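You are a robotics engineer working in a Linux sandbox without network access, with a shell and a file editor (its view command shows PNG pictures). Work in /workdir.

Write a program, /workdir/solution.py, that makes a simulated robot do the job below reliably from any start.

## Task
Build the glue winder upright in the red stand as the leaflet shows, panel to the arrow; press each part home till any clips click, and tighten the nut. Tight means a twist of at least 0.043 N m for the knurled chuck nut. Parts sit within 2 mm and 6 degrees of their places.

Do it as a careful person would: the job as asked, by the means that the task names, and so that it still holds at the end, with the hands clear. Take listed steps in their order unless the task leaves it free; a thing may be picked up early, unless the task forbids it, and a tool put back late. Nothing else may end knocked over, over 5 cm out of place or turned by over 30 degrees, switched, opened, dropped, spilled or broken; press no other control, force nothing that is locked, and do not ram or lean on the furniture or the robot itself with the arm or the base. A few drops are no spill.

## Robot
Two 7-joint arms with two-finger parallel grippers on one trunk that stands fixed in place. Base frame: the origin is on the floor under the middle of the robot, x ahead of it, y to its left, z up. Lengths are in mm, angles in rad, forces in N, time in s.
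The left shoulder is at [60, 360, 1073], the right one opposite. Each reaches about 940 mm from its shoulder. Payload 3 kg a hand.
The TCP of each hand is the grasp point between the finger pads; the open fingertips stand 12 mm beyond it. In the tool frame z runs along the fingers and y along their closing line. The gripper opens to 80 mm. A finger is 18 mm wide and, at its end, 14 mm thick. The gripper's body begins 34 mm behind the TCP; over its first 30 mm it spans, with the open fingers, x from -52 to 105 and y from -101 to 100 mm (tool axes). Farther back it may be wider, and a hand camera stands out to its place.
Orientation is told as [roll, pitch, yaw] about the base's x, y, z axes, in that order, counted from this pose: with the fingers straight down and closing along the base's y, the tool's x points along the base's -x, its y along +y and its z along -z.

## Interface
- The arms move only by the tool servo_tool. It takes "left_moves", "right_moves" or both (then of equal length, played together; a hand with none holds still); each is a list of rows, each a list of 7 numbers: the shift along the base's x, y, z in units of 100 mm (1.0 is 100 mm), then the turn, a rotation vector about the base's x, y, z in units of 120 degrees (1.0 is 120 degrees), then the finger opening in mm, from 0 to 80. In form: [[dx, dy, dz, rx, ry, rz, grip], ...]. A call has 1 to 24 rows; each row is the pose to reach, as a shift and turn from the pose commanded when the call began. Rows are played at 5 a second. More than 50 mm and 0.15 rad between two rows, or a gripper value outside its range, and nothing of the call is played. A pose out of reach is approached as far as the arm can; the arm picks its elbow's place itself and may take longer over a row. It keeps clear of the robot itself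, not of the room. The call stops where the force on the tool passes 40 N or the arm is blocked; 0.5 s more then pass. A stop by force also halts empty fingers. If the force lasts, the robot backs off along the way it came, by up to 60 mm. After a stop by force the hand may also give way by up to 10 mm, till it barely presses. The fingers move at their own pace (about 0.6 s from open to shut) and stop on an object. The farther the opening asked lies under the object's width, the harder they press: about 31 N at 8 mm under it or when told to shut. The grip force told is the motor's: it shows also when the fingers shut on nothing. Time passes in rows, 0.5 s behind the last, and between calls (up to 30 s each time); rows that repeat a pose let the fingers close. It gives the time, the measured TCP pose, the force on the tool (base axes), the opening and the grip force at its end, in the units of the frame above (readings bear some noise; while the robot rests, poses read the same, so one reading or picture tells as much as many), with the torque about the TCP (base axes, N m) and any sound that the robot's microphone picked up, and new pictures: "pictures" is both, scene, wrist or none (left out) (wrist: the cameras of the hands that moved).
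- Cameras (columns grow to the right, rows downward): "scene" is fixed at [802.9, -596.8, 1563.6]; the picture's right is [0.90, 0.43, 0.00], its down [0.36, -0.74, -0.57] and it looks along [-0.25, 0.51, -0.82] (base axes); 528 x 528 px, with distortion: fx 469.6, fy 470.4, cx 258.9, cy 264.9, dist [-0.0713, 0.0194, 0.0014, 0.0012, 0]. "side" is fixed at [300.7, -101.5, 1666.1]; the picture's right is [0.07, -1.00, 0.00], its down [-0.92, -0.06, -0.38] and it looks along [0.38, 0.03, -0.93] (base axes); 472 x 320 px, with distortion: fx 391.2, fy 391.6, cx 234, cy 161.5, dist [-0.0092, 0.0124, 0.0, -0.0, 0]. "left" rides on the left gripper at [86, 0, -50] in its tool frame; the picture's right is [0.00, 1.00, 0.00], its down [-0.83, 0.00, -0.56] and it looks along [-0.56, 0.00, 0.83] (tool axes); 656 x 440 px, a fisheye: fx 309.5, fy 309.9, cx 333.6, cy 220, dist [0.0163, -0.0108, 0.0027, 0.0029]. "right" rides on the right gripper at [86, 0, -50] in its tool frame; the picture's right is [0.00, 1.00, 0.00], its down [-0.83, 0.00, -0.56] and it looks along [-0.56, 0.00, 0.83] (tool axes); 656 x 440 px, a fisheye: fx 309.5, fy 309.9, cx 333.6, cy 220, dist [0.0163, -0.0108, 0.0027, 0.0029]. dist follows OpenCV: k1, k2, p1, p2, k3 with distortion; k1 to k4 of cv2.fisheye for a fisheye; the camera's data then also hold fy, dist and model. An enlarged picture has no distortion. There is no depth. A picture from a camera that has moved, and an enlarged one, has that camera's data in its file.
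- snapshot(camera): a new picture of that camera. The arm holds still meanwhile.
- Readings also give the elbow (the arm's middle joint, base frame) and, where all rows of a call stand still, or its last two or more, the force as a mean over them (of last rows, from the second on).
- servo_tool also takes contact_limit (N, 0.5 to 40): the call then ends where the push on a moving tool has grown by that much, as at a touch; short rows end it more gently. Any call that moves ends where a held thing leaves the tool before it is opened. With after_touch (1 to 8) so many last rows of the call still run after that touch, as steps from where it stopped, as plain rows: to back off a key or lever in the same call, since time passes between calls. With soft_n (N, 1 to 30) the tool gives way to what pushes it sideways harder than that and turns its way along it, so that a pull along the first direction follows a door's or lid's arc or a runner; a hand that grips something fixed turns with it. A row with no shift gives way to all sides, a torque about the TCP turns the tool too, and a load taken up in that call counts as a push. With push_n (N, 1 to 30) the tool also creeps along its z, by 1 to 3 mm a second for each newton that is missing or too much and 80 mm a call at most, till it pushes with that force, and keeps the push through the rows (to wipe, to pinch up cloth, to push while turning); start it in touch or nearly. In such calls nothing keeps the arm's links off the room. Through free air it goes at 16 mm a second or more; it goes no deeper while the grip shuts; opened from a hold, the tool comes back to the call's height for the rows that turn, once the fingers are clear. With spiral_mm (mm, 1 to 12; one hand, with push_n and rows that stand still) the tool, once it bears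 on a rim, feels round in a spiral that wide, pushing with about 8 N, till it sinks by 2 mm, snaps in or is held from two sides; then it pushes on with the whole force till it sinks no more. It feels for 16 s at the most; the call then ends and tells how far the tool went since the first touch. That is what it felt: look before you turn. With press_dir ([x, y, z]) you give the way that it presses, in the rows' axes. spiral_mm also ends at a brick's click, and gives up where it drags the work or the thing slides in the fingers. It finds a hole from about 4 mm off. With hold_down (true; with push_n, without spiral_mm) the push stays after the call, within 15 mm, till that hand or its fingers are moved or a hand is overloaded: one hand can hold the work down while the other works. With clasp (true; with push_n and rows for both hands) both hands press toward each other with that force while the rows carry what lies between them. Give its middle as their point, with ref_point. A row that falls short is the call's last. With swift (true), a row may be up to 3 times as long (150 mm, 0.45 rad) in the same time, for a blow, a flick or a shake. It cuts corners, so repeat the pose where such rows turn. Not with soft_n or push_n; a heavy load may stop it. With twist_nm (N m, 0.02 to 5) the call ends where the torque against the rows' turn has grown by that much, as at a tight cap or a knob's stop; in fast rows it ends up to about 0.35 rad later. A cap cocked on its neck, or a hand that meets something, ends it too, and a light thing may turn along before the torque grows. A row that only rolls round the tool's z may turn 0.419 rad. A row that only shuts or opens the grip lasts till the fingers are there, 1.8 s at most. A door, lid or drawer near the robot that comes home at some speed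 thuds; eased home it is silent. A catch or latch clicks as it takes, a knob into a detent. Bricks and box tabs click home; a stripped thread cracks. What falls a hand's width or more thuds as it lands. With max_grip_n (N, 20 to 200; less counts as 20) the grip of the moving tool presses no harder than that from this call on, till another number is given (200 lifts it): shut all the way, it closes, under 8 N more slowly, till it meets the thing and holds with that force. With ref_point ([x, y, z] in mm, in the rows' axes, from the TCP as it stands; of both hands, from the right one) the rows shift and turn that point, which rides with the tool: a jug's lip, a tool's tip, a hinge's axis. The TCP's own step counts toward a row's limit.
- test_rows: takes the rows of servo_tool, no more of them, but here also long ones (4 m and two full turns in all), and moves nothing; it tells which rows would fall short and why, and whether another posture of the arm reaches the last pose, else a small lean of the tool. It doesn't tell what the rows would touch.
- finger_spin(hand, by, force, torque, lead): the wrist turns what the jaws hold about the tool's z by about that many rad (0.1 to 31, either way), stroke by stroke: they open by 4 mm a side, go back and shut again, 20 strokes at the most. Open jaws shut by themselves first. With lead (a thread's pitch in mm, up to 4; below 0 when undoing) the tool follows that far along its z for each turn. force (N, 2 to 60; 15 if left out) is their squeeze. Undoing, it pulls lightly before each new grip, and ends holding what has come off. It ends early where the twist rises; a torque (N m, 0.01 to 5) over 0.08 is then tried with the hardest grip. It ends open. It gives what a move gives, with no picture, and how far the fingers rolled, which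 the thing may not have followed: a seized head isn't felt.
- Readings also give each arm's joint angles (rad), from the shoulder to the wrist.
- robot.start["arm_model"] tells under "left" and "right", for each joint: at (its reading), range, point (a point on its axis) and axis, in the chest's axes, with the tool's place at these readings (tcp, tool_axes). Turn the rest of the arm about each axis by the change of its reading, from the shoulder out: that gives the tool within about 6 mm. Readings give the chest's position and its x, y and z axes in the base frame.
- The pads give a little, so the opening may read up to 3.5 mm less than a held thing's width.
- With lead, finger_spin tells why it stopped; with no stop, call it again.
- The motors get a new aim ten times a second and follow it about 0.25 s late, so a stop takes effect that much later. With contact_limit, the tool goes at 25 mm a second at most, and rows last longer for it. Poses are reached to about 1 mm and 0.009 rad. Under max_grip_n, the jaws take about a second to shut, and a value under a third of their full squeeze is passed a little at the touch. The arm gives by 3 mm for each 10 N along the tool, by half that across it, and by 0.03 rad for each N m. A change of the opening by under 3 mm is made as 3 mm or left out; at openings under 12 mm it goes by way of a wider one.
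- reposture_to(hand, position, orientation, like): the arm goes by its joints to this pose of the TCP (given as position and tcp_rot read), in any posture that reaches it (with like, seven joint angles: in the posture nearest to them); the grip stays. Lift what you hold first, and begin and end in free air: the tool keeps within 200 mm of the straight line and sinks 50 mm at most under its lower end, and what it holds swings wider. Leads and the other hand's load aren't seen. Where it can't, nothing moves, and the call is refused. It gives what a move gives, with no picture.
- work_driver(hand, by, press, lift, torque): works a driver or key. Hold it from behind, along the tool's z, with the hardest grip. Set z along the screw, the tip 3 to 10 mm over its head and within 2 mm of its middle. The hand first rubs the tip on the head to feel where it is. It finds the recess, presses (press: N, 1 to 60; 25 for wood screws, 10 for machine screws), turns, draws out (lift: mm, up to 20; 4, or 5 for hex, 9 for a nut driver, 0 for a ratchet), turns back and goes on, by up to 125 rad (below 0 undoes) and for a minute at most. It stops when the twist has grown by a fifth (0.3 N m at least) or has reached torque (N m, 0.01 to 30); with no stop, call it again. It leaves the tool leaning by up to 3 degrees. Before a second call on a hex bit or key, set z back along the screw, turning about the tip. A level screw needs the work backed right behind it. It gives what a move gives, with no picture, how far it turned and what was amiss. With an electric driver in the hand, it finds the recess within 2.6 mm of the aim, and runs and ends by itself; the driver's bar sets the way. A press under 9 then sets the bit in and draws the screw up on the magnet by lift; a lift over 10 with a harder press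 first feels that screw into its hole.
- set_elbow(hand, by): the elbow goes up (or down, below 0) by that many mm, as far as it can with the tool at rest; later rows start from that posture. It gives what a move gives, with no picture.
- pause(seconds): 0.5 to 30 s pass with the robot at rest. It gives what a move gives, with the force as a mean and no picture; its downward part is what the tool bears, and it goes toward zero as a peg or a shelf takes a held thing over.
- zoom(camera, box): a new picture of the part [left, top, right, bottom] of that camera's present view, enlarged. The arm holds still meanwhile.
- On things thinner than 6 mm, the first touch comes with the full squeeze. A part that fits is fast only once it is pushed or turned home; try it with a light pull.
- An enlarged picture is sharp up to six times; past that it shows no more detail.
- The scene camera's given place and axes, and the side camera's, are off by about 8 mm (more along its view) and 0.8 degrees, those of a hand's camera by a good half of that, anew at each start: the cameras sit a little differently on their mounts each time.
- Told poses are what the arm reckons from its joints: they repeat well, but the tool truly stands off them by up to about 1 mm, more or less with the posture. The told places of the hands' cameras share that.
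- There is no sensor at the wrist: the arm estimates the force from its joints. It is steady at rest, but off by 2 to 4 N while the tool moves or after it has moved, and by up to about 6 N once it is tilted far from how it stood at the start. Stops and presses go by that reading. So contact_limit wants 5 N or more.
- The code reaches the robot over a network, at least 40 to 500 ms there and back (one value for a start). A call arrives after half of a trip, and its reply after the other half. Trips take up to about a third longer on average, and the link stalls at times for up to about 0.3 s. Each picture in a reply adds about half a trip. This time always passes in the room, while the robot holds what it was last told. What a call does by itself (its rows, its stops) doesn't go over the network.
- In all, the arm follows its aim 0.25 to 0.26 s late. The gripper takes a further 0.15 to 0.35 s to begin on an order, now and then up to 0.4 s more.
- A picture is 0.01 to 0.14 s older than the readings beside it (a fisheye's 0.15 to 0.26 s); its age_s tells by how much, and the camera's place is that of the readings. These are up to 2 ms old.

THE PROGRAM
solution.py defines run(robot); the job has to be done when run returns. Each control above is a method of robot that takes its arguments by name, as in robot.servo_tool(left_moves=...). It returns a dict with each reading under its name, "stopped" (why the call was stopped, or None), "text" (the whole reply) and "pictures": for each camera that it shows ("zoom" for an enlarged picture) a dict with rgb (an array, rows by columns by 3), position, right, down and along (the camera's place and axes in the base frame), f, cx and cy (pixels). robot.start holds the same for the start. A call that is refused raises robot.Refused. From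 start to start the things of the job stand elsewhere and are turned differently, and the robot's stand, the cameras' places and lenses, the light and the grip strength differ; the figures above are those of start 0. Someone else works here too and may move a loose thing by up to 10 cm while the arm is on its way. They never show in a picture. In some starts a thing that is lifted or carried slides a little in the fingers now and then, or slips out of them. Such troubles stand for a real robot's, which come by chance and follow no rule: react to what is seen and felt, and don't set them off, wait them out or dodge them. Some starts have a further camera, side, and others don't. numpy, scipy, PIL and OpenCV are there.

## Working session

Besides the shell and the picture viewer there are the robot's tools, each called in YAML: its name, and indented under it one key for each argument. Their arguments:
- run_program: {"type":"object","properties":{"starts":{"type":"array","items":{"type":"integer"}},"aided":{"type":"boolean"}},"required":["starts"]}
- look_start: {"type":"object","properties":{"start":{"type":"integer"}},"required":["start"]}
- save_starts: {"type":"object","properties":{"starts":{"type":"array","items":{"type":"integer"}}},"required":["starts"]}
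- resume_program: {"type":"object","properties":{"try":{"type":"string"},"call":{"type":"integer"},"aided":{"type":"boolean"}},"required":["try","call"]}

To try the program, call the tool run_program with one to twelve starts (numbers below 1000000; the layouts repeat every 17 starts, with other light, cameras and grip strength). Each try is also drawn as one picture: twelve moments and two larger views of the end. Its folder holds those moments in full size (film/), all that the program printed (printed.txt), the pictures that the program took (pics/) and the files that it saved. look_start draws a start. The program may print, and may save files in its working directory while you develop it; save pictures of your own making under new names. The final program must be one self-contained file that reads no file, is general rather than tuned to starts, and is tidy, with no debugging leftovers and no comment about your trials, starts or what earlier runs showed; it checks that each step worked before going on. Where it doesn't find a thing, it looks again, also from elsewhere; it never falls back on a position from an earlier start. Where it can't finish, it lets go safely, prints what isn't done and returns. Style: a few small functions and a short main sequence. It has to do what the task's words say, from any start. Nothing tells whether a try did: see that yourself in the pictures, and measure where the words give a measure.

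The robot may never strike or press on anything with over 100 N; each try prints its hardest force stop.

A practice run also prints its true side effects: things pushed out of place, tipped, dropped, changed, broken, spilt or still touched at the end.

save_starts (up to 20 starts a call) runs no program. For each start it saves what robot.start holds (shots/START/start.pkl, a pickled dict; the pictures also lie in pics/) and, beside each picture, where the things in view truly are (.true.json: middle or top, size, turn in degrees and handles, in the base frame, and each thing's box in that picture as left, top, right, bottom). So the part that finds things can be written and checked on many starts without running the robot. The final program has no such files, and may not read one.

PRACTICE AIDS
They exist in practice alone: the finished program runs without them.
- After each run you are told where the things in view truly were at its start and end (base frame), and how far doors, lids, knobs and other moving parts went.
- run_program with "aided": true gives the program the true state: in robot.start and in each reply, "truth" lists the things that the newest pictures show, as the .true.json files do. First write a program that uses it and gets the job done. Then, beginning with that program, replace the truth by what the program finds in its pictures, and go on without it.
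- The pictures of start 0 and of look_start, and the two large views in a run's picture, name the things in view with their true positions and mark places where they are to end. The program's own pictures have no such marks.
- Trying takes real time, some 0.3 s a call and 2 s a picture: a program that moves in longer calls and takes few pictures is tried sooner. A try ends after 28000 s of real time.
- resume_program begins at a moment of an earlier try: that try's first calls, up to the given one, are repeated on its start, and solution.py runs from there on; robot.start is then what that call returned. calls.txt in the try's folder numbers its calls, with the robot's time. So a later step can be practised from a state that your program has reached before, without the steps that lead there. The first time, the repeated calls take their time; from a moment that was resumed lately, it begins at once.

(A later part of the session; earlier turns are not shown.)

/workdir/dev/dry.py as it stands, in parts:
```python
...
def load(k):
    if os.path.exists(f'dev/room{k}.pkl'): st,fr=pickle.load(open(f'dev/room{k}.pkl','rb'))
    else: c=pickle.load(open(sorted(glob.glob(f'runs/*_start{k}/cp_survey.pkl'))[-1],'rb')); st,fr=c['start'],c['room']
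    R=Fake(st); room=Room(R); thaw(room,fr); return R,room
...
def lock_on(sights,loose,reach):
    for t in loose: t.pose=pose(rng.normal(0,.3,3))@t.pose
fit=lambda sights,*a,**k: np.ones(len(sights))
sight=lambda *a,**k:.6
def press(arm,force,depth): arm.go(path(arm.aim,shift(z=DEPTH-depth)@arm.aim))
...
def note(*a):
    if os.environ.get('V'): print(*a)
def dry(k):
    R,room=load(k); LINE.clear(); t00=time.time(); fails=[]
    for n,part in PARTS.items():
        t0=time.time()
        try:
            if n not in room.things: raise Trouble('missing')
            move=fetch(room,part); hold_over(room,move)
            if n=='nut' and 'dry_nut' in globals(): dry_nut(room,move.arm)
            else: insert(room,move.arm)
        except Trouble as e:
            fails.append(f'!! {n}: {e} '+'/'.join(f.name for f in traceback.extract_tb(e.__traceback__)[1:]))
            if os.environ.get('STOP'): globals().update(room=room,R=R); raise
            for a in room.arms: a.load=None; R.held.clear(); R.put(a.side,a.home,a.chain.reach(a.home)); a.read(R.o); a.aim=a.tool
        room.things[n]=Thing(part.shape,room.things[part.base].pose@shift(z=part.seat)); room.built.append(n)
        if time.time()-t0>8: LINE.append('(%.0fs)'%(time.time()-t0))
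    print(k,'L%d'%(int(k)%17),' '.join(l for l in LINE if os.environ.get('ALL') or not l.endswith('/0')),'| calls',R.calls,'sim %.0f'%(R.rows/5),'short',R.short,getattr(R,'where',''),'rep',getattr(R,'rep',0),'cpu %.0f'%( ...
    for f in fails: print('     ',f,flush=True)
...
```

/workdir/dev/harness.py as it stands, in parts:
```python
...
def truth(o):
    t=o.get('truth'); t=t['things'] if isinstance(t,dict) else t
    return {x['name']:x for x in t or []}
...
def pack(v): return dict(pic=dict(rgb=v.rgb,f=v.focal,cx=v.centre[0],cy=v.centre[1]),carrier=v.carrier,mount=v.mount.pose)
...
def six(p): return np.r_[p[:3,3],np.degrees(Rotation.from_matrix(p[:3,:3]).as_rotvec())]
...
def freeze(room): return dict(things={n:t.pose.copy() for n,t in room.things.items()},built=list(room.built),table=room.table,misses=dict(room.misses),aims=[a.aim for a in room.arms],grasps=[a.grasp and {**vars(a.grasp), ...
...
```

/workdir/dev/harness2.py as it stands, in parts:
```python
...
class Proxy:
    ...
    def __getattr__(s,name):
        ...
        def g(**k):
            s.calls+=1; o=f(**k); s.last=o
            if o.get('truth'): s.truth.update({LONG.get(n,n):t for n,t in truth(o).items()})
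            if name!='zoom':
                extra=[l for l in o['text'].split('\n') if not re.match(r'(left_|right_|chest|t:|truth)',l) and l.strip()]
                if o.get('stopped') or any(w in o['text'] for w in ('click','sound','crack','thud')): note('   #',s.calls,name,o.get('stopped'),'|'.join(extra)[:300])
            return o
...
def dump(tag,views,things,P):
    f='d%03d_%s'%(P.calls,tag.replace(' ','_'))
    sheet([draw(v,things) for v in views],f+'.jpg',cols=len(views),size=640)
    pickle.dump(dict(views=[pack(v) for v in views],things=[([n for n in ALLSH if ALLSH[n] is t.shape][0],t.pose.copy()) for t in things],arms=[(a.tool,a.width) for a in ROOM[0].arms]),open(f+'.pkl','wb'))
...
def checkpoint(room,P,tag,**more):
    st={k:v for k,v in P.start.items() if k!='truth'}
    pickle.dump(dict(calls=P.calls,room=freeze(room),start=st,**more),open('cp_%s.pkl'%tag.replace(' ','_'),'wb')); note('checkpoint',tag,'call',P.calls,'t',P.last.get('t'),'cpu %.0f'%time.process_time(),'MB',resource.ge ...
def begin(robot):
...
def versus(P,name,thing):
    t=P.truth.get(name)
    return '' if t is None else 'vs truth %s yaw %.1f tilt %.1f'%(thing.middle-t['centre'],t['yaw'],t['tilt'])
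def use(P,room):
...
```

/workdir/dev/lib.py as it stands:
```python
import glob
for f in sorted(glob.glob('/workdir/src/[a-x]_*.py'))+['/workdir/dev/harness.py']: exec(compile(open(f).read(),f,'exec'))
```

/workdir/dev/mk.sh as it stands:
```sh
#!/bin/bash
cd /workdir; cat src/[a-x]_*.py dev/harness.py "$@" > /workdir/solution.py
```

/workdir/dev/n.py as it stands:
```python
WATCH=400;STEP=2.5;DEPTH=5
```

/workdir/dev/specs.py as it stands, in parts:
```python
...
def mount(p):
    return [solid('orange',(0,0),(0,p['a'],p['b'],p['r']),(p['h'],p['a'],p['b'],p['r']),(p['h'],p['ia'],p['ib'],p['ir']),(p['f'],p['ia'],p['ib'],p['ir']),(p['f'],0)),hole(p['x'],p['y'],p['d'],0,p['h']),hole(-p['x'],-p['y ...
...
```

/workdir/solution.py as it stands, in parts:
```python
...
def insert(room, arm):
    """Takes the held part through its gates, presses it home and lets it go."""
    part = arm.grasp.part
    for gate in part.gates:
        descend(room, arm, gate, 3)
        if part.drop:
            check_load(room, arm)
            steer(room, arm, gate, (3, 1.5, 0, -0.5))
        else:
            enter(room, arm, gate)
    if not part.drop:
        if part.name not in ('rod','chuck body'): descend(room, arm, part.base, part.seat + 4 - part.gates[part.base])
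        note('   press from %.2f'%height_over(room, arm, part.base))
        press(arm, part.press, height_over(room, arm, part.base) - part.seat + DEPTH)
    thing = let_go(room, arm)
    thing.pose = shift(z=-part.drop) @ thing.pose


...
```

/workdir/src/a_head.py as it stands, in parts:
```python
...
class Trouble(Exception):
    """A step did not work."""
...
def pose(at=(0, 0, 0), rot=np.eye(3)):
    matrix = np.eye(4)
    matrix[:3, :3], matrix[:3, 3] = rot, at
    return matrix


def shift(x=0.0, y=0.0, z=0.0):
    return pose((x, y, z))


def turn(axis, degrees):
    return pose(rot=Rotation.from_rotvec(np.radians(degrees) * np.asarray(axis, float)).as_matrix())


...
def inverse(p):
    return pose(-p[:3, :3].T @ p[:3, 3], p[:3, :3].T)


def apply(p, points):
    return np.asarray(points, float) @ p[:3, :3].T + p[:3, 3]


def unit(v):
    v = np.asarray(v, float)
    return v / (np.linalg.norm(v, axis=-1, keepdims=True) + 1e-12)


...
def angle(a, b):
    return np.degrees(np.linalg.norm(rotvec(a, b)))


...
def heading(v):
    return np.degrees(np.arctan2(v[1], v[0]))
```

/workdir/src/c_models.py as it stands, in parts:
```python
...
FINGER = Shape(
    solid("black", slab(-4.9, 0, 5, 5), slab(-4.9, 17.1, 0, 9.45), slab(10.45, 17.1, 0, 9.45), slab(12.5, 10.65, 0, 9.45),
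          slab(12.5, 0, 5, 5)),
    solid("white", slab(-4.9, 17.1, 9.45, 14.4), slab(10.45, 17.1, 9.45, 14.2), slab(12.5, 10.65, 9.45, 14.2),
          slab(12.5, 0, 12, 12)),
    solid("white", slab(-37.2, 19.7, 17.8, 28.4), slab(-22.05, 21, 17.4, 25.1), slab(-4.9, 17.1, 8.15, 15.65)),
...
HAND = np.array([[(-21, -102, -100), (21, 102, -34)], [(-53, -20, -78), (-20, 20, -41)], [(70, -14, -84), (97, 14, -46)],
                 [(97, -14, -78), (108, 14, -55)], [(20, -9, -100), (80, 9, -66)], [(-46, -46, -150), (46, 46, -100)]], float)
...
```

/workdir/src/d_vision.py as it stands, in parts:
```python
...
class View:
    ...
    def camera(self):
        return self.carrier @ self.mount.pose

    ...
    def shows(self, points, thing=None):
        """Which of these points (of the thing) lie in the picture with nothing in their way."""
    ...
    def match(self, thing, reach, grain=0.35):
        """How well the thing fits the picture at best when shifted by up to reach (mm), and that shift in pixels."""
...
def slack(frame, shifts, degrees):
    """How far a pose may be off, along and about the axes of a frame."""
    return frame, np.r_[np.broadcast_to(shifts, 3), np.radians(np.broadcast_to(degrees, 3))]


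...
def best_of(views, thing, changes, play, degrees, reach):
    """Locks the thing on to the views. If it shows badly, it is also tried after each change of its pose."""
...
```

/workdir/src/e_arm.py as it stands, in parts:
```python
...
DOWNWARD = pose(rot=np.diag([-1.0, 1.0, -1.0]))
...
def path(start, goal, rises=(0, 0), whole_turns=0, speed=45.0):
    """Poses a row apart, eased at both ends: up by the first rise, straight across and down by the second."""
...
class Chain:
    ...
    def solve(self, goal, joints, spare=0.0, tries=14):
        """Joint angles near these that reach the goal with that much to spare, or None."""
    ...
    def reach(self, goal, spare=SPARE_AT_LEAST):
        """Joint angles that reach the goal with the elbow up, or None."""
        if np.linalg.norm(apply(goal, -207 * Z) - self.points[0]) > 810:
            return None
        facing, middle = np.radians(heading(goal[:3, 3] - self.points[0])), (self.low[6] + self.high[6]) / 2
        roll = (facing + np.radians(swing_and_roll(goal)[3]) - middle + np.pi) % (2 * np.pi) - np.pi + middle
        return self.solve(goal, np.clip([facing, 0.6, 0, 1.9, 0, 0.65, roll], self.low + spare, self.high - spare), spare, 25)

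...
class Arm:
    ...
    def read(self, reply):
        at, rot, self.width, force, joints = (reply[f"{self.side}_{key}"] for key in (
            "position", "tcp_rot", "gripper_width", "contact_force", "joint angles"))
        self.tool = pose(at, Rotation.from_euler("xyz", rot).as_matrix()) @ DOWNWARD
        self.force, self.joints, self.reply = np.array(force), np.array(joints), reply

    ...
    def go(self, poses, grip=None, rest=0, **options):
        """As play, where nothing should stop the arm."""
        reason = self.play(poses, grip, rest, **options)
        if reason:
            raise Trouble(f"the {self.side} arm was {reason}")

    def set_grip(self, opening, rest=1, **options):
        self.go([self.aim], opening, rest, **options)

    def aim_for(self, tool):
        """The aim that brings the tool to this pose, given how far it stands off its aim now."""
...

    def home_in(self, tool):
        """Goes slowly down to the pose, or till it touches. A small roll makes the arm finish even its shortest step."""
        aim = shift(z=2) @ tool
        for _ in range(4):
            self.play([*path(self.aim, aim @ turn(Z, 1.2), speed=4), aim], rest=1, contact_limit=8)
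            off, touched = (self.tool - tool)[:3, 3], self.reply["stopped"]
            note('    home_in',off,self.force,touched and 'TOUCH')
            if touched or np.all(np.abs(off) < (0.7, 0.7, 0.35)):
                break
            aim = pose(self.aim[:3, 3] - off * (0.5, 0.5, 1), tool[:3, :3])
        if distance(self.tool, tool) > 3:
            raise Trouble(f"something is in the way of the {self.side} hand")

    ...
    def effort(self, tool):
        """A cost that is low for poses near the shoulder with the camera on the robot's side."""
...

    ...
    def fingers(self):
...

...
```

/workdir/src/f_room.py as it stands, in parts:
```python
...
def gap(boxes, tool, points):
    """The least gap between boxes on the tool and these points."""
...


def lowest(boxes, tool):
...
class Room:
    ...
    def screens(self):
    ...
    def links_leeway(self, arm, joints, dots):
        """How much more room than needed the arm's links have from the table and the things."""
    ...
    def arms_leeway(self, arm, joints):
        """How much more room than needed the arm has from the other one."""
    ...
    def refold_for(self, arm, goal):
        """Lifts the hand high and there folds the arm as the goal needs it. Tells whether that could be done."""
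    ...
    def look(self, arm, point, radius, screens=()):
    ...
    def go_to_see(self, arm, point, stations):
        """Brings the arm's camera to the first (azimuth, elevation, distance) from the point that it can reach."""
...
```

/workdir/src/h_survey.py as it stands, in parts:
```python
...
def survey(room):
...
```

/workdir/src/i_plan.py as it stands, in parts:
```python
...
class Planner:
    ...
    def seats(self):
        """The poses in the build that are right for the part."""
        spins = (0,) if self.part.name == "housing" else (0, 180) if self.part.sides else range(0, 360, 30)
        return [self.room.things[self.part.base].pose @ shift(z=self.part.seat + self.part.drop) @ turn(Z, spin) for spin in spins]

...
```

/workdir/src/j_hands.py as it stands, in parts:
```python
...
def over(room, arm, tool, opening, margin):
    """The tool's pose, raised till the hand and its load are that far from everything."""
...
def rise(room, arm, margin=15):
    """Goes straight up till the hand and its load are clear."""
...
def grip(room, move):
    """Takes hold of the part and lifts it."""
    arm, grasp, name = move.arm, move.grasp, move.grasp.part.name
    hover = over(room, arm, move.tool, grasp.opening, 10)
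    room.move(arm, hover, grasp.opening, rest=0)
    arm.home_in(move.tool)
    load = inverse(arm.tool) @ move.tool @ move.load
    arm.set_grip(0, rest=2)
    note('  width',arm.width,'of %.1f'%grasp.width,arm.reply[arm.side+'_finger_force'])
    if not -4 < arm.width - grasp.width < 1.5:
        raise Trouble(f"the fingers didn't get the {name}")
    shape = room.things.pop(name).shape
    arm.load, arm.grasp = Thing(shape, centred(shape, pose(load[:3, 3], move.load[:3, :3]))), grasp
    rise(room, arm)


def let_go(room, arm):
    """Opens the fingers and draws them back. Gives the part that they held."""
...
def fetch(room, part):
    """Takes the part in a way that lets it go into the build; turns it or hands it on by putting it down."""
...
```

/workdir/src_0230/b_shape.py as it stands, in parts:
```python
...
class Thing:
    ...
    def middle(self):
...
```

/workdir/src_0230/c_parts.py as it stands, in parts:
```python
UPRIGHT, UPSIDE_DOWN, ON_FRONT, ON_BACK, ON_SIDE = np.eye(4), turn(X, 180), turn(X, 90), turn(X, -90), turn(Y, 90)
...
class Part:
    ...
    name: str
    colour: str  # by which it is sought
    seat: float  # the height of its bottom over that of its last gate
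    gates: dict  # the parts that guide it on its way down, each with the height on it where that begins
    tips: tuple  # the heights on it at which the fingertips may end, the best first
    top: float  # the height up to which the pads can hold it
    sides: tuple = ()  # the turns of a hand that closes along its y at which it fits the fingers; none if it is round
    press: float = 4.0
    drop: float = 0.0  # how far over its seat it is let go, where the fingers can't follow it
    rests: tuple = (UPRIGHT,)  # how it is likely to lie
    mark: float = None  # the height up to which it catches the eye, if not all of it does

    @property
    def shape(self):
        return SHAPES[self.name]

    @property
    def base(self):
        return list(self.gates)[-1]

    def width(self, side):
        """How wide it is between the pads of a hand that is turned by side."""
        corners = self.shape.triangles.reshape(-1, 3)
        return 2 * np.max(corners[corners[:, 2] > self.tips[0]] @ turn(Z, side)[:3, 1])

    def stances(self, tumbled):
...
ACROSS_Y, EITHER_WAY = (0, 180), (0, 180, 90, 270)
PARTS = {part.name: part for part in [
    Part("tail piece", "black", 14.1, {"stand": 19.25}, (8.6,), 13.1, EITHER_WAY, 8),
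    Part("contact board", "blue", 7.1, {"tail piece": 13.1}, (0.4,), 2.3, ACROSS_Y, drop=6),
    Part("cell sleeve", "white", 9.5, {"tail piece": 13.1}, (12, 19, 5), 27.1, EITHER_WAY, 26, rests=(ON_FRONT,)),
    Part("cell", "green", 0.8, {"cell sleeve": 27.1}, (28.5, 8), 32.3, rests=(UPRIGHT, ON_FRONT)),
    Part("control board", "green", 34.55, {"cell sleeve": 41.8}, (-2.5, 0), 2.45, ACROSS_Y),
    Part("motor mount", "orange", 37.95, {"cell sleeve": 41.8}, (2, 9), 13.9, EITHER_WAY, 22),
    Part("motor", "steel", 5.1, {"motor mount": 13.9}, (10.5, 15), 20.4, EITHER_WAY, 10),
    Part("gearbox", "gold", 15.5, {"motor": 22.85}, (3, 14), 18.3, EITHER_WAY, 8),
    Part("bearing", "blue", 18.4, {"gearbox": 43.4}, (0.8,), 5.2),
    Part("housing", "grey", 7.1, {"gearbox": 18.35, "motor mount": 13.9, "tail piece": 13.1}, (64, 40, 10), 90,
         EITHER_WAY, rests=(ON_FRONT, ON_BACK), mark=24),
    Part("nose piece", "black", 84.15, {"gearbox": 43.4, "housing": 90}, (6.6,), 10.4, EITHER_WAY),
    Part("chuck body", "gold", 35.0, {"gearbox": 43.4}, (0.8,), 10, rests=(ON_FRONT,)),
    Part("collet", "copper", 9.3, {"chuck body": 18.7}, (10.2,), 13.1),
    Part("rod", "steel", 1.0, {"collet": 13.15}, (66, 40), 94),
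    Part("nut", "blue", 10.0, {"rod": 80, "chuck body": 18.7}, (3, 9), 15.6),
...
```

```bash
cd /workdir; cat > /tmp/t2.py <<'E'
exec(open('/workdir/dev/dims.py').read())
for f in sorted(glob.glob('runs/029_start*/d*_s.pkl')):
    o=pickle.load(open(f,'rb')); vs=o['views']; tool=vs[0]['carrier']; eye=(vs[1]['carrier']@vs[1]['mount'])[:3,3]; p=o['things'][0][1][:3,3]
    ray=np.linspace(p,eye,60); g=gap(HAND,tool,ray)
    loc=apply(inverse(tool),ray); far=loc[loc[:,2]<-100]; w=np.hypot(*far[:,:2].T).min(initial=999)
    if g<35 or w<130: print(f,o['things'][0][0],'gap %.0f wrist %.0f'%(g,w),'tilt %.0f'%np.degrees(np.arccos(-tool[2,2])),'dist %.0f'%np.linalg.norm(eye-p),apply(inverse(tool),eye))
E
timeout 300 python3 /tmp/t2.py | awk 'NR%2==1' | cut -c1-150
```

```text
runs/029_start0/d079_s.pkl tail piece gap 27 wrist 274 tilt 0 dist 401 [ 259.75 -259.14 -141.09]
runs/029_start0/d093_s.pkl tail piece gap 32 wrist 286 tilt 0 dist 407 [ 261.49 -257.88 -140.96]
runs/029_start0/d110_s.pkl contact board gap 22 wrist 256 tilt 1 dist 402 [ 258.69 -261.48 -150.7 ]
runs/029_start0/d129_s.pkl cell sleeve gap 6 wrist 84 tilt 60 dist 396 [ -41.7   209.92 -313.61]
runs/029_start0/d145_s.pkl cell sleeve gap 20 wrist 102 tilt 60 dist 405 [ -52.95  212.62 -306.49]
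runs/029_start0/d199_s.pkl control board gap 20 wrist 262 tilt 0 dist 317 [-206.53 -205.78 -114.32]
runs/029_start0/d204_s.pkl control board gap 22 wrist 999 tilt 9 dist 321 [-204.62 -226.15  -91.65]
runs/029_start0/d262_s.pkl motor gap 28 wrist 279 tilt 0 dist 322 [-207.65  208.2  -107.1 ]
runs/029_start0/d291_s.pkl gearbox gap 22 wrist 264 tilt 0 dist 321 [-207.69  207.76 -115.09]
runs/029_start0/d318_s.pkl bearing gap 21 wrist 257 tilt 0 dist 319 [ 206.19  206.98 -115.74]
runs/029_start19/d086_s.pkl tail piece gap 26 wrist 279 tilt 0 dist 321 [-207.77  207.84 -108.24]
runs/029_start19/d098_s.pkl tail piece gap 32 wrist 278 tilt 1 dist 326 [-206.19  207.97 -109.4 ]
runs/029_start19/d114_s.pkl contact board gap 20 wrist 258 tilt 0 dist 322 [ 207.76  206.42 -117.35]
runs/029_start19/d119_s.pkl contact board gap 22 wrist 283 tilt 4 dist 322 [ 216.29  205.95 -106.27]
runs/029_start21/d082_s.pkl tail piece gap 27 wrist 279 tilt 0 dist 400 [ 258.55 -258.24 -140.67]
runs/029_start21/d095_s.pkl tail piece gap 32 wrist 278 tilt 0 dist 406 [ 257.64 -258.7  -143.33]
runs/029_start21/d112_s.pkl contact board gap 23 wrist 300 tilt 6 dist 403 [ 258.24 -274.31 -129.36]
runs/029_start21/d190_s.pkl control board gap 16 wrist 253 tilt 0 dist 319 [-168.83 -239.14 -118.41]
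runs/029_start21/d204_s.pkl control board gap 22 wrist 219 tilt 6 dist 327 [-169.42 -223.62 -139.42]
runs/029_start26/d081_s.pkl tail piece gap 26 wrist 267 tilt 0 dist 403 [ 256.87 -261.46 -145.97]
runs/029_start26/d103_s.pkl contact board gap 23 wrist 261 tilt 0 dist 401 [ 259.13 -259.18 -148.83]
runs/029_start26/d111_s.pkl contact board gap 32 wrist 281 tilt 1 dist 407 [ 265.8  -254.41 -144.25]
runs/029_start26/d129_s.pkl cell sleeve gap -2 wrist 77 tilt 60 dist 401 [ -21.51  209.58 -325.36]
runs/029_start26/d133_s.pkl cell sleeve gap -2 wrist 77 tilt 60 dist 402 [ -21.76  209.68 -325.59]
runs/029_start26/d143_s.pkl cell sleeve gap -3 wrist 76 tilt 61 dist 402 [ -20.71  207.36 -327.63]
runs/029_start26/d153_s.pkl cell sleeve gap -2 wrist 77 tilt 60 dist 402 [ -23.5   207.86 -327.17]
runs/029_start26/d157_s.pkl cell sleeve gap -2 wrist 77 tilt 60 dist 402 [ -23.36  207.8  -327.17]
runs/029_start26/d167_s.pkl cell sleeve gap -2 wrist 77 tilt 60 dist 402 [ -23.14  209.5  -326.55]
runs/029_start26/d177_s.pkl cell sleeve gap -3 wrist 77 tilt 61 dist 403 [ -17.62  210.1  -326.86]
runs/029_start35/d103_s.pkl tail piece gap 21 wrist 263 tilt 0 dist 322 [ 167.02 -240.32 -113.82]
runs/029_start35/d126_s.pkl contact board gap 22 wrist 253 tilt 0 dist 399 [ 258.11 -257.92 -149.45]
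runs/029_start35/d134_s.pkl contact board gap 29 wrist 241 tilt 5 dist 404 [ 263.8  -237.94 -165.94]
runs/029_start35/d283_s.pkl control board gap 20 wrist 254 tilt 1 dist 483 [ 308.27 -315.69 -184.59]
runs/029_start35/d307_s.pkl motor mount gap 22 wrist 259 tilt 1 dist 322 [-205.57  209.72 -116.88]
runs/029_start35/d321_s.pkl motor mount gap 33 wrist 279 tilt 0 dist 327 [-207.15  207.85 -108.58]
runs/029_start35/d337_s.pkl motor gap 28 wrist 275 tilt 1 dist 323 [-210.25  206.18 -110.61]
runs/029_start35/d366_s.pkl gearbox gap 23 wrist 253 tilt 0 dist 323 [ 206.99  207.27 -120.61]
runs/029_start35/d394_s.pkl bearing gap 20 wrist 253 tilt 0 dist 484 [ 310.65  310.69 -188.23]
runs/029_start35/d499_s.pkl nose piece gap 22 wrist 229 tilt 4 dist 324 [ 206.31  200.13 -130.79]
runs/029_start35/d517_s.pkl nose piece gap 31 wrist 240 tilt 3 dist 334 [ 205.78  202.27 -129.53]
runs/029_start37/d085_s.pkl tail piece gap 27 wrist 266 tilt 0 dist 402 [ 257.57 -258.98 -147.05]
runs/029_start37/d109_s.pkl contact board gap 21 wrist 254 tilt 0 dist 400 [ 259.25 -258.38 -149.62]
runs/029_start37/d147_s.pkl cell sleeve gap 4 wrist 122 tilt 45 dist 396 [  85.2  -258.72 -264.24]
runs/029_start37/d162_s.pkl cell sleeve gap 25 wrist 147 tilt 45 dist 406 [  94.85 -258.28 -255.9 ]
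runs/029_start37/d208_s.pkl control board gap 12 wrist 195 tilt 6 dist 323 [ 165.65 -227.18 -150.28]
runs/029_start37/d231_s.pkl motor mount gap 22 wrist 257 tilt 0 dist 319 [-206.81 -205.26 -116.9 ]
runs/029_start37/d246_s.pkl motor mount gap 34 wrist 277 tilt 0 dist 325 [-208.57 -204.55 -107.46]
runs/029_start37/d262_s.pkl motor gap 28 wrist 275 tilt 1 dist 324 [ 207.84 -209.11 -110.41]
runs/029_start37/d291_s.pkl gearbox gap 30 wrist 999 tilt 2 dist 313 [ 221.05 -199.59  -80.34]
runs/029_start37/d307_s.pkl gearbox gap 30 wrist 999 tilt 2 dist 313 [ 221.8  -197.96  -82.26]
runs/029_start37/d323_s.pkl gearbox gap 30 wrist 999 tilt 3 dist 314 [ 221.58 -199.55  -79.67]
```

```bash
cd /workdir; cat > src/k_build.py <<'E'


# ---------------------------------------------------------------- building

def watch(room, arm, point):
    """Brings the other arm's camera to where it sees the point past this arm's hand and fingers."""
    def cost(off, azimuth, elevation, away):
        ray = point + np.arange(-away, 0, 8)[:, None] * apply(turn(Z, azimuth) @ turn(Y, elevation), X)
        return (abs(off - 45) / 15 + away / 150 + abs(elevation - 24) / 10 + abs((azimuth - facing + 180) % 360 - 180) / 60
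                + max(15 - gap(HAND, arm.tool, ray), 0) / 3)

    other, closing = room.other(arm), heading(arm.tool[:3, 1])
    facing = heading(point - other.chain.points[0])
    options = [(off, azimuth, elevation, away)
               for off in (45, 35, 55, 25, 65) for azimuth in closing + np.array([off, -off, 180 + off, 180 - off])
               for elevation in (24, 32, 40) for away in (250, 320, 400, 480, 600)]
    stations = [option[1:] for option in sorted(options, key=lambda option: cost(*option))]
    if not room.go_to_see(other, point, stations):
        room.refold_for(other, other.home)
        if not room.go_to_see(other, point, stations):
            raise Trouble(f"the {other.side} arm finds no place from which to watch the build")


def sight(room, arm, thing, point, radius=38, play=2.0):
    """Fits the thing and the build to a view of the point by each camera. Tells how well the thing shows."""
    built = [room.things[name] for name in room.built]
    views = [room.look(each, point, radius, [thing, *room.screens()]) for each in (arm, room.other(arm))]
    eye = views[0].eye
    cameras = {view.mount: slack(view.mount.pose, 1.5, spread) for view, spread in zip(views, (0.001, 0.05))}
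    lock_on([(view, each) for view in views for each in built], cameras, 4)
    leans = [turn(axis, degrees / max(thing.shape.radius, 15)) for degrees in (150, -150, 300, -300) for axis in (X, Y)]
    best_of(views, thing, leans, play, 3, 2.5 * np.max(play))
    loose = {each: slack(pose(each.middle), 0.15, 0.3) for each in built[1:]}
    shares = fit([(view, each) for each in (thing, *built) for view in views],
                 {**loose, **cameras, thing: slack(pose(thing.middle), np.divide(play, 2), 1.5)}, widths=(0.25, 0.2, 0.15, 0.1, 0.1))
    for each in (thing, *built):
        each.pose = pose(eye - views[0].eye) @ each.pose
    return np.nansum(shares[:2]) / max(np.isfinite(shares[:2]).sum(), 1)


def check_load(room, arm):
    """Finds by both cameras how the part truly sits in the fingers."""
    held = arm.held()
    for play in (2, 4):
        shown = sight(room, arm, held, held.pose[:3, 3], play=play)
        if shown > 0.33:
            break
    if shown < 0.2:
        raise Trouble(f"the {arm.grasp.part.name} doesn't show between the fingers")
    arm.load.pose = inverse(arm.tool) @ held.pose


def in_line(room, part, gate, height, now):
    """The pose in which the part is in line with the gate and that far over it, and is turned the least from now."""
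    at = room.things[gate].pose @ shift(z=part.gates[gate] + height)
    spin = heading((inverse(at) @ now)[:3, 0])
    return at @ turn(Z, 180 * round(spin / 180) if part.sides else spin)


def tool_in_line(room, arm, gate, height):
    return in_line(room, arm.grasp.part, gate, height, arm.held().pose) @ inverse(arm.load.pose)


def height_over(room, arm, gate):
    """How high the held part's bottom is over the mouth of the gate."""
    return (inverse(room.things[gate].pose) @ arm.held().pose)[2, 3] - arm.grasp.part.gates[gate]


def steer(room, arm, gate, heights, aside=(0, 0), **options):
    """Takes the held part through these heights over the gate, in line with it. Tells whether nothing stopped it."""
    aims = [shift(*aside, (arm.tool - arm.aim)[2, 3]) @ arm.aim_for(tool_in_line(room, arm, gate, each)) for each in heights]
    return not arm.play([*path(arm.aim, aims[0], speed=6), *aims[1:]], rest=1, **options)


def descend(room, arm, gate, height):
    """Lowers the held part, in line with the gate, to that height over it. Tells whether nothing stopped it."""
    now = height_over(room, arm, gate)
    return now < height + 1.5 or steer(room, arm, gate, np.linspace(now, height, int((now - height) / 4) + 2), contact_limit=12)


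def enter(room, arm, gate):
    """Lowers the held part into the gate; where it lands on the rim, lifts it and tries again a little aside."""
    for tries in range(18):
        free = descend(room, arm, gate, 3)
        if tries % 3 == 0:
            check_load(room, arm)
        if free:
            steer(room, arm, gate, (3, 1.5, 0, -1.5, -3), apply(turn(Z, 137.5 * tries), 0.2 * np.sqrt(tries) * X)[:2])
        note('  peck',gate,six(inverse(room.things[gate].pose)@arm.held().pose),'h %.2f'%height_over(room, arm, gate),arm.force)
        if height_over(room, arm, gate) < -1.5:
            return
        arm.go([shift(z=3) @ arm.aim, shift(z=6) @ arm.aim], rest=1)
    raise Trouble(f"the {arm.grasp.part.name} doesn't go into the {gate}")


def press(arm, force, depth):
    """Pushes straight down till the force is reached or the hand has sunk that far, and eases off.

    The arm bends outward under the load, so its aim is drawn back to keep the hand in place."""
    free, start = arm.force, arm.tool[:3, 3]
    inward = unit((arm.chain.points[0] - start) * (1, 1, 0))
    for _ in range(25):
        push, gone = arm.force - free, arm.tool[:3, 3] - start
        if push[2] > force or -gone[2] > depth:
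            break
        down = np.clip((force - push[2]) / 2.5, 1.2, 2.5)
        aside = (0.2 * down * inward + 0.15 * push) * (push[2] > 2.5) - 0.7 * gone
        if arm.play([shift(*aside[:2], -down) @ arm.aim], rest=1):
            return
        note('   press gone',arm.tool[:3,3]-start,'lag',(arm.tool-arm.aim)[:3,3],arm.force-free,arm.width,'%.1f'%angle(arm.tool,arm.aim))
    arm.go(path(arm.aim, pose(arm.tool[:3, 3] - 0.3 * Z, arm.aim[:3, :3]), speed=3))


def hold_over(room, move):
    """Brings the part over the build, and the other hand's camera to where it can watch."""
    arm, part = move.arm, move.grasp.part
    goal = in_line(room, part, list(part.gates)[0], 8, move.goal)
    room.move(arm, over(room, arm, goal @ inverse(arm.load.pose), arm.width, 7))
    watch(room, arm, goal[:3, 3])
    check_load(room, arm)


def push_in(room, arm):
    """Takes the held part through its gates and presses it home."""
    part = arm.grasp.part
    for gate in part.gates:
        enter(room, arm, gate)
    descend(room, arm, part.base, 4 - part.travel)
    note('   press from %.2f'%(height_over(room, arm, part.base)+part.travel))
    press(arm, part.press, height_over(room, arm, part.base) + part.travel + 5)


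def drop_in(room, arm):
    """Lets the held part slide into a pocket that is too narrow for the fingers, from just over its rim."""
    part = arm.grasp.part
    descend(room, arm, part.base, 3)
    check_load(room, arm)
    tool = tool_in_line(room, arm, part.base, 0)
    rim = room.things[part.base].pose[2, 3] + part.gates[part.base]
    arm.home_in(shift(z=max(rim + 0.2 - lowest(arm.grasp.boxes, tool), 0)) @ tool, within=0.25)
    let_go(room, arm).pose = in_line(room, part, part.base, -part.travel, room.things[part.name].pose)


def press_on_top(room, arm, part):
    """Presses on the part with the fingertips, or with one of them if it lies in a pocket. Gives the arm that did it."""
    corners, thing = part.shape.triangles.reshape(-1, 3), room.things[part.name]
    radii = np.hypot(*corners[:, :2].T)
    opening = 40 if part.drops else 7 if part.name in ON_THE_SHAFT else 0
    crown = corners[radii > 3.6 * (part.name in ON_THE_SHAFT), 2].max() + FINGER.high[2]
    at = pose(apply(thing.pose, crown * Z), room.things["stand"].pose[:3, :3])
    tools = [at @ turn(Z, side) @ DOWNWARD @ shift(y=27 * part.drops) for side in ((0, 180) if part.drops else (90, 270))]
    options = [(each.effort(tool) + (each is not arm), each, tool)
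               for each in room.arms for tool in tools if each.chain.reach(tool) is not None]
    if not options:
        raise Trouble(f"no hand gets over the {part.name}")
    _, arm, tool = min(options, key=lambda option: option[0])
    room.move(arm, over(room, arm, tool, opening, 8), opening, rest=1)
    arm.home_in(shift(z=2 + 2 * part.drops) @ tool)
    press(arm, max(part.press, 8), 12)
    thing.pose[2, 3] += min((arm.tool - tool)[2, 3], 0)
    rise(room, arm, 8)
    return arm


def misfit(room, arm, part):
    """How far the part that was let go shows aside of its seat and over it, and its lean. Zero where it hardly shows."""
    thing = room.things[part.name]
    was = thing.pose
    if sight(room, arm, thing, apply(thing.pose, min(part.shape.middle[2], 20) * Z)) < 0.33:
        thing.pose = was
    at = inverse(room.things[part.base].pose @ shift(z=part.seat)) @ thing.pose
    note('SEATED',part.name,six(at))
    return np.hypot(*at[:2, 3]), at[2, 3], np.degrees(np.arccos(min(at[2, 2], 1)))


def make_sure(room, arm, part):
    """Checks that the part is home, and presses on it again if it stands too high."""
    for presses in range(3):
        aside, high, lean = misfit(room, arm, part)
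        if aside < 2 and high < (1, 1.5, 2)[presses] and lean < 6:
            return
        if aside > 4 or high > 12 or presses == 2:
            break
        arm = press_on_top(room, arm, part)
        watch(room, arm, room.things[part.name].middle)
    raise Trouble(f"the {part.name} isn't in its place")


def add_to_build(room, part):
    """Notes the part as built. Its pose is turned to agree with the stand's as far as its shape allows."""
    thing = room.things[part.name]
    spin = heading((inverse(room.things["stand"].pose) @ thing.pose)[:3, 0])
    thing.pose = thing.pose @ turn(Z, -180 * round(spin / 180) if part.sides else -spin)
    room.built.append(part.name)
E
python3 - <<'E'
def sub(f,a,b,n=1):
    s=open(f).read(); assert s.count(a)>=1,(f,a); open(f,'w').write(s.replace(a,b) if n==0 else s.replace(a,b,n))
f='src/c_parts.py'
sub(f,'''    drop: float = 0.0  # how far over its seat it is let go, where the fingers can't follow it
''','''    drops: bool = False  # whether it has to be let go at its gate, as the fingers can't follow it
''')
sub(f,'''    def width(self, side):''','''    @property
    def travel(self):
        """How far it goes down from the mouth of its last gate."""
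        return self.gates[self.base] - self.seat

    def width(self, side):''')
sub(f,'(0.4,), 2.3, ACROSS_Y, drop=6)','(-0.3,), 2.3, ACROSS_Y, drops=True)')
sub(f,'20.4, EITHER_WAY, 10)','20.4, EITHER_WAY, 6)')
sub(f,'18.3, EITHER_WAY, 8)','18.3, EITHER_WAY, 6)')
sub(f,'''         EITHER_WAY, rests=(ON_FRONT, ON_BACK)''','''         EITHER_WAY, 23, rests=(ON_FRONT, ON_BACK)''')
sub(f,'84.15, {"gearbox": 43.4, "housing": 90}, (6.6,), 10.4, EITHER_WAY)','84.4, {"gearbox": 43.4, "housing": 90}, (6.6,), 10.4, EITHER_WAY, 23)')
sub(f,'35.0, {"gearbox": 43.4}, (0.8,), 10, rests','35.6, {"gearbox": 43.4}, (0.8,), 10, press=23, rests')
sub(f,'(66, 40), 94)','(66, 40), 94, press=5)')
open(f,'a').write('ON_THE_SHAFT = ("motor", "gearbox", "bearing", "nose piece")\n')
sub('src/i_plan.py','''        return [self.room.things[self.part.base].pose @ shift(z=self.part.seat + self.part.drop) @ turn(Z, spin) for spin in spins]''',
'''        height = self.part.seat + self.part.drops * (self.part.travel + 1)
        return [self.room.things[self.part.base].pose @ shift(z=height) @ turn(Z, spin) for spin in spins]''')
f='src/e_arm.py'
sub(f,'def home_in(self, tool):','def home_in(self, tool, within=0.7):')
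sub(f,'''        for _ in range(4):
            self.play([*path''','''        for _ in range(6):
            self.play([*path''')
sub(f,'(0.7, 0.7, 0.35)','(within, within, 0.35)')
sub(f,'off * (0.5, 0.5, 1)','off * (0.7, 0.7, 1)')
sub('src/j_hands.py','''    arm.set_grip(0, rest=2)
''','''    arm.set_grip(0, rest=2, max_grip_n=20 if grasp.part.top < 3 else 200)
''')
E
cat > dev/e8.py <<'E'
def arc(room, arm, axis, way, step=7.0, count=21):
    poses, joints, dots = [], arm.joints, room.dots(without=[*room.built,'nut'])
    for degrees in way * step * np.arange(1, count + 1):
        tool = axis @ turn(Z, degrees) @ inverse(axis) @ arm.aim
        joints = arm.chain.solve(tool, joints, 0.15)
        if joints is None or min(room.links_leeway(arm, joints, dots), room.arms_leeway(arm, joints), gap(HAND, tool, dots) - 10) < 0:
            break
        poses.append(tool)
    return poses
def tq(arm): return np.array(arm.reply[arm.side+'_ft_torque'])
def stack(P,room):
    S=room.things['stand'].pose
    return ' '.join('%s %s/%.1f'%(n[:4],apply(inverse(S),P.truth[n]['centre']).round(1),P.truth[n]['tilt']) for n in room.built[-3:]+['nut'] if n in P.truth)
def nut_on(room,P,arm):
    enter(room, arm, 'rod')
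    descend(room, arm, 'chuck body', 6); check_load(room, arm); steer(room, arm, 'chuck body', (6,5))
    press(arm, 4, 16); note('nut rests at %.2f'%height_over(room,arm,'chuck body'))
    check_load(room, arm); note('nut rests at %.2f'%height_over(room,arm,'chuck body'),stack(P,room))
    checkpoint(room,P,'nut on')
def run(robot):
    P,room,c=begin(robot); use(P,room); g=globals(); id0=identify
    def id1(room,parts,views,tumbled=False):
        if not tumbled: pickle.dump(dict(views=[pack(v) for v in views],room=freeze(room),start={k:v for k,v in P.start.items() if k!='truth'},truth=P.truth),open('tiles.pkl','wb'))
        return id0(room,parts,views,tumbled)
    g['identify']=id1
    try:
        if c is None:
            survey(room); note('missing',[n for n in PARTS if n not in room.things],list(P.last))
            for n in PARTS:
                if n in room.things and n in P.truth and np.linalg.norm(room.things[n].middle-P.truth[n]['centre'])>6: note('WRONG',n,versus(P,n,room.things[n]))
            checkpoint(room,P,'survey')
        for name in [n for n in PARTS if n not in room.built]:
            part=PARTS[name]
            held=[a for a in room.arms if a.load]
            if held: arm=held[0]
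            else:
                move=fetch(room,part); arm=move.arm; hold_over(room,move); checkpoint(room,P,'over '+name)
            if name=='nut': nut_on(room,P,arm); break
            if part.drops: drop_in(room,arm)
            else: push_in(room,arm); let_go(room,arm)
            make_sure(room,arm,part); note(stack(P,room))
            add_to_build(room,part); checkpoint(room,P,name)
    except Exception as e:
        import traceback; note(traceback.format_exc()); print(room.built[-1],repr(e)[:200])
E
python3 - <<'E'
def sub(f,a,b,n=1):
    s=open(f).read(); assert s.count(a)>=1,(f,a); open(f,'w').write(s.replace(a,b) if n==0 else s.replace(a,b,n))
sub('/workdir/dev/harness2.py',"if o.get('stopped') or any(w in o['text'] for w in ('click','sound','crack','thud')): note('   #',s.calls,name,o.get('stopped'),'|'.join(extra)[:300])",
"extra=[l for l in extra if not re.match(r'(left|right) joints allow|stops so far',l)]\n                if extra or o.get('stopped'): note('   #',s.calls,name,('|'.join(extra) or o.get('stopped'))[:400])")
sub('/workdir/dev/dry.py',"            else: insert(room,move.arm)","            elif part.drops: drop_in(room,move.arm)\n            else: push_in(room,move.arm); let_go(room,move.arm)")
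sub('/workdir/dev/dry.py',"sight=lambda","best_of=lambda views,thing,*a: lock_on(0,[thing],0)\nsight=lambda")
E
timeout 280 python3 dev/dry.py 35 & timeout 280 python3 dev/dry.py 26; wait; echo "WATCH=2400" > dev/n.py; dev/mk.sh dev/harness2.py dev/n.py dev/e8.py; dev/res.sh 029_start35 over_chuck_body
```

```text
029_start35 571
Traceback (most recent call last):
  File "/workdir/dev/dry.py", line 71, in <module>
    for k in sys.argv[1:]: dry(k)
                           ~~~^^^
  File "/workdir/dev/dry.py", line 60, in dry
    elif part.drops: drop_in(room,move.arm)
                     ~~~~~~~^^^^^^^^^^^^^^^
  File "/workdir/src/k_build.py", line 141, in drop_in
    let_go(room, arm).pose = in_line(room, part, part.base, -part.travel, room.things[part.name].pose)
                                                                          ~~~~~~~~~~~^^^^^^^^^^^
KeyError: 'contact board'
Traceback (most recent call last):
  File "/workdir/dev/dry.py", line 71, in <module>
    for k in sys.argv[1:]: dry(k)
                           ~~~^^^
  File "/workdir/dev/dry.py", line 60, in dry
    elif part.drops: drop_in(room,move.arm)
                     ~~~~~~~^^^^^^^^^^^^^^^
  File "/workdir/src/k_build.py", line 141, in drop_in
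    let_go(room, arm).pose = in_line(room, part, part.base, -part.travel, room.things[part.name].pose)
                                                                          ~~~~~~~~~~~^^^^^^^^^^^
KeyError: 'contact board'
```

```bash
cd /workdir; python3 - <<'E'
def sub(f,a,b,n=1):
    s=open(f).read(); assert s.count(a)>=1,(f,a); open(f,'w').write(s.replace(a,b) if n==0 else s.replace(a,b,n))
sub('src/k_build.py','''    let_go(room, arm).pose = in_line(room, part, part.base, -part.travel, room.things[part.name].pose)
''','''    thing = let_go(room, arm)
    thing.pose = in_line(room, part, part.base, -part.travel, thing.pose)
''')
E
timeout 280 python3 dev/dry.py 35 & timeout 280 python3 dev/dry.py 26; wait; dev/mk.sh dev/harness2.py dev/n.py dev/e8.py
```

```text
26 L9 cele:l90/60 houg:l270/-105>lay houg:l90/60 chuy:r270/60 nutt:r150/40 (14s) | calls 247 sim 556 short 0  rep 0 cpu 50
35 L1 houg:r90/90>lay houg:l270/-50 colt:r30/0>up (15s) nutt:r300/40 (10s) | calls 231 sim 510 short 0  rep 1 cpu 52
      !! cell sleeve: missing 
      !! chuck body: the right arm finds no clear way fetch/take/grip/grip/move
```

resume_program:
  try: "029_start35"
  call: 571
  aided: true

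```text
start 35: the program ran to its end; ended at 1366 s after 112 calls; force stops 0; side effects: gr nut is still touched; picture: runs/031_start35/film.png
truly, at the start (base frame, mm): tail piece middle [670.0, 6.0, 747.0], turned 102.0 degrees; blue contact board middle [433.0, -62.0, 754.0], turned -45.0 degrees; round cell middle [594.0, 131.0, 757.0], turned 142.0 degrees; green control board middle [474.0, 78.0, 754.0], turned -45.0 degrees; drive motor middle [565.0, -134.0, 751.0], turned -22.0 degrees; gearbox middle [478.0, -109.0, 761.0], turned -44.0 degrees; ball bearing middle [586.0, -212.0, 755.0], turned -46.0 degrees; collet middle [491.0, -149.0, 746.0], turned -90.0 degrees; winding rod middle [726.0, -77.0, 792.0], turned -46.0 degrees; cell sleeve middle [600.0, 55.0, 755.0], turned 46.0 degrees; motor mount middle [419.0, -134.0, 747.0], turned 114.0 degrees; tool housing middle [687.0, -137.0, 758.0], turned -136.0 degrees; nose piece middle [635.0, -262.0, 756.0], turned -46.0 degrees; chuck body middle [515.0, -135.0, 746.0], turned -129.0 degrees; knurled chuck nut middle [528.0, -251.0, 748.0], turned -159.0 degrees; leaflet middle [787.0, 145.0, 873.0], turned -48.0 degrees
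truly, at the end (base frame, mm): tail piece middle [594.0, -64.0, 761.0], turned 135.0 degrees; blue contact board middle [595.0, -64.0, 763.0], turned -45.0 degrees; round cell middle [595.0, -64.0, 782.0], turned 101.0 degrees; green control board middle [595.0, -64.0, 800.0], turned -44.0 degrees; drive motor middle [595.0, -64.0, 819.0], turned -44.0 degrees; gearbox middle [595.0, -64.0, 845.0], turned -44.0 degrees; ball bearing middle [595.0, -64.0, 844.0], turned -70.0 degrees; collet middle [596.0, -63.0, 875.0], turned -68.0 degrees; winding rod middle [598.0, -60.0, 915.0], turned -56.0 degrees; cell sleeve middle [595.0, -64.0, 785.0], turned -44.0 degrees; motor mount middle [595.0, -64.0, 809.0], turned 136.0 degrees; tool housing middle [595.0, -64.0, 807.0], turned -45.0 degrees; nose piece middle [595.0, -64.0, 853.0], turned -45.0 degrees; chuck body middle [596.0, -63.0, 868.0], turned -124.0 degrees; knurled chuck nut middle [596.0, -63.0, 880.0], turned -27.0 degrees; grey parts board middle [681.0, -169.0, 754.0], turned -46.0 degrees
truly, parts that move: door lever turns from 0 (shut) to 40 (open) degrees: -0 at the start, -0 to -0 on the way, -0 at the end
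```

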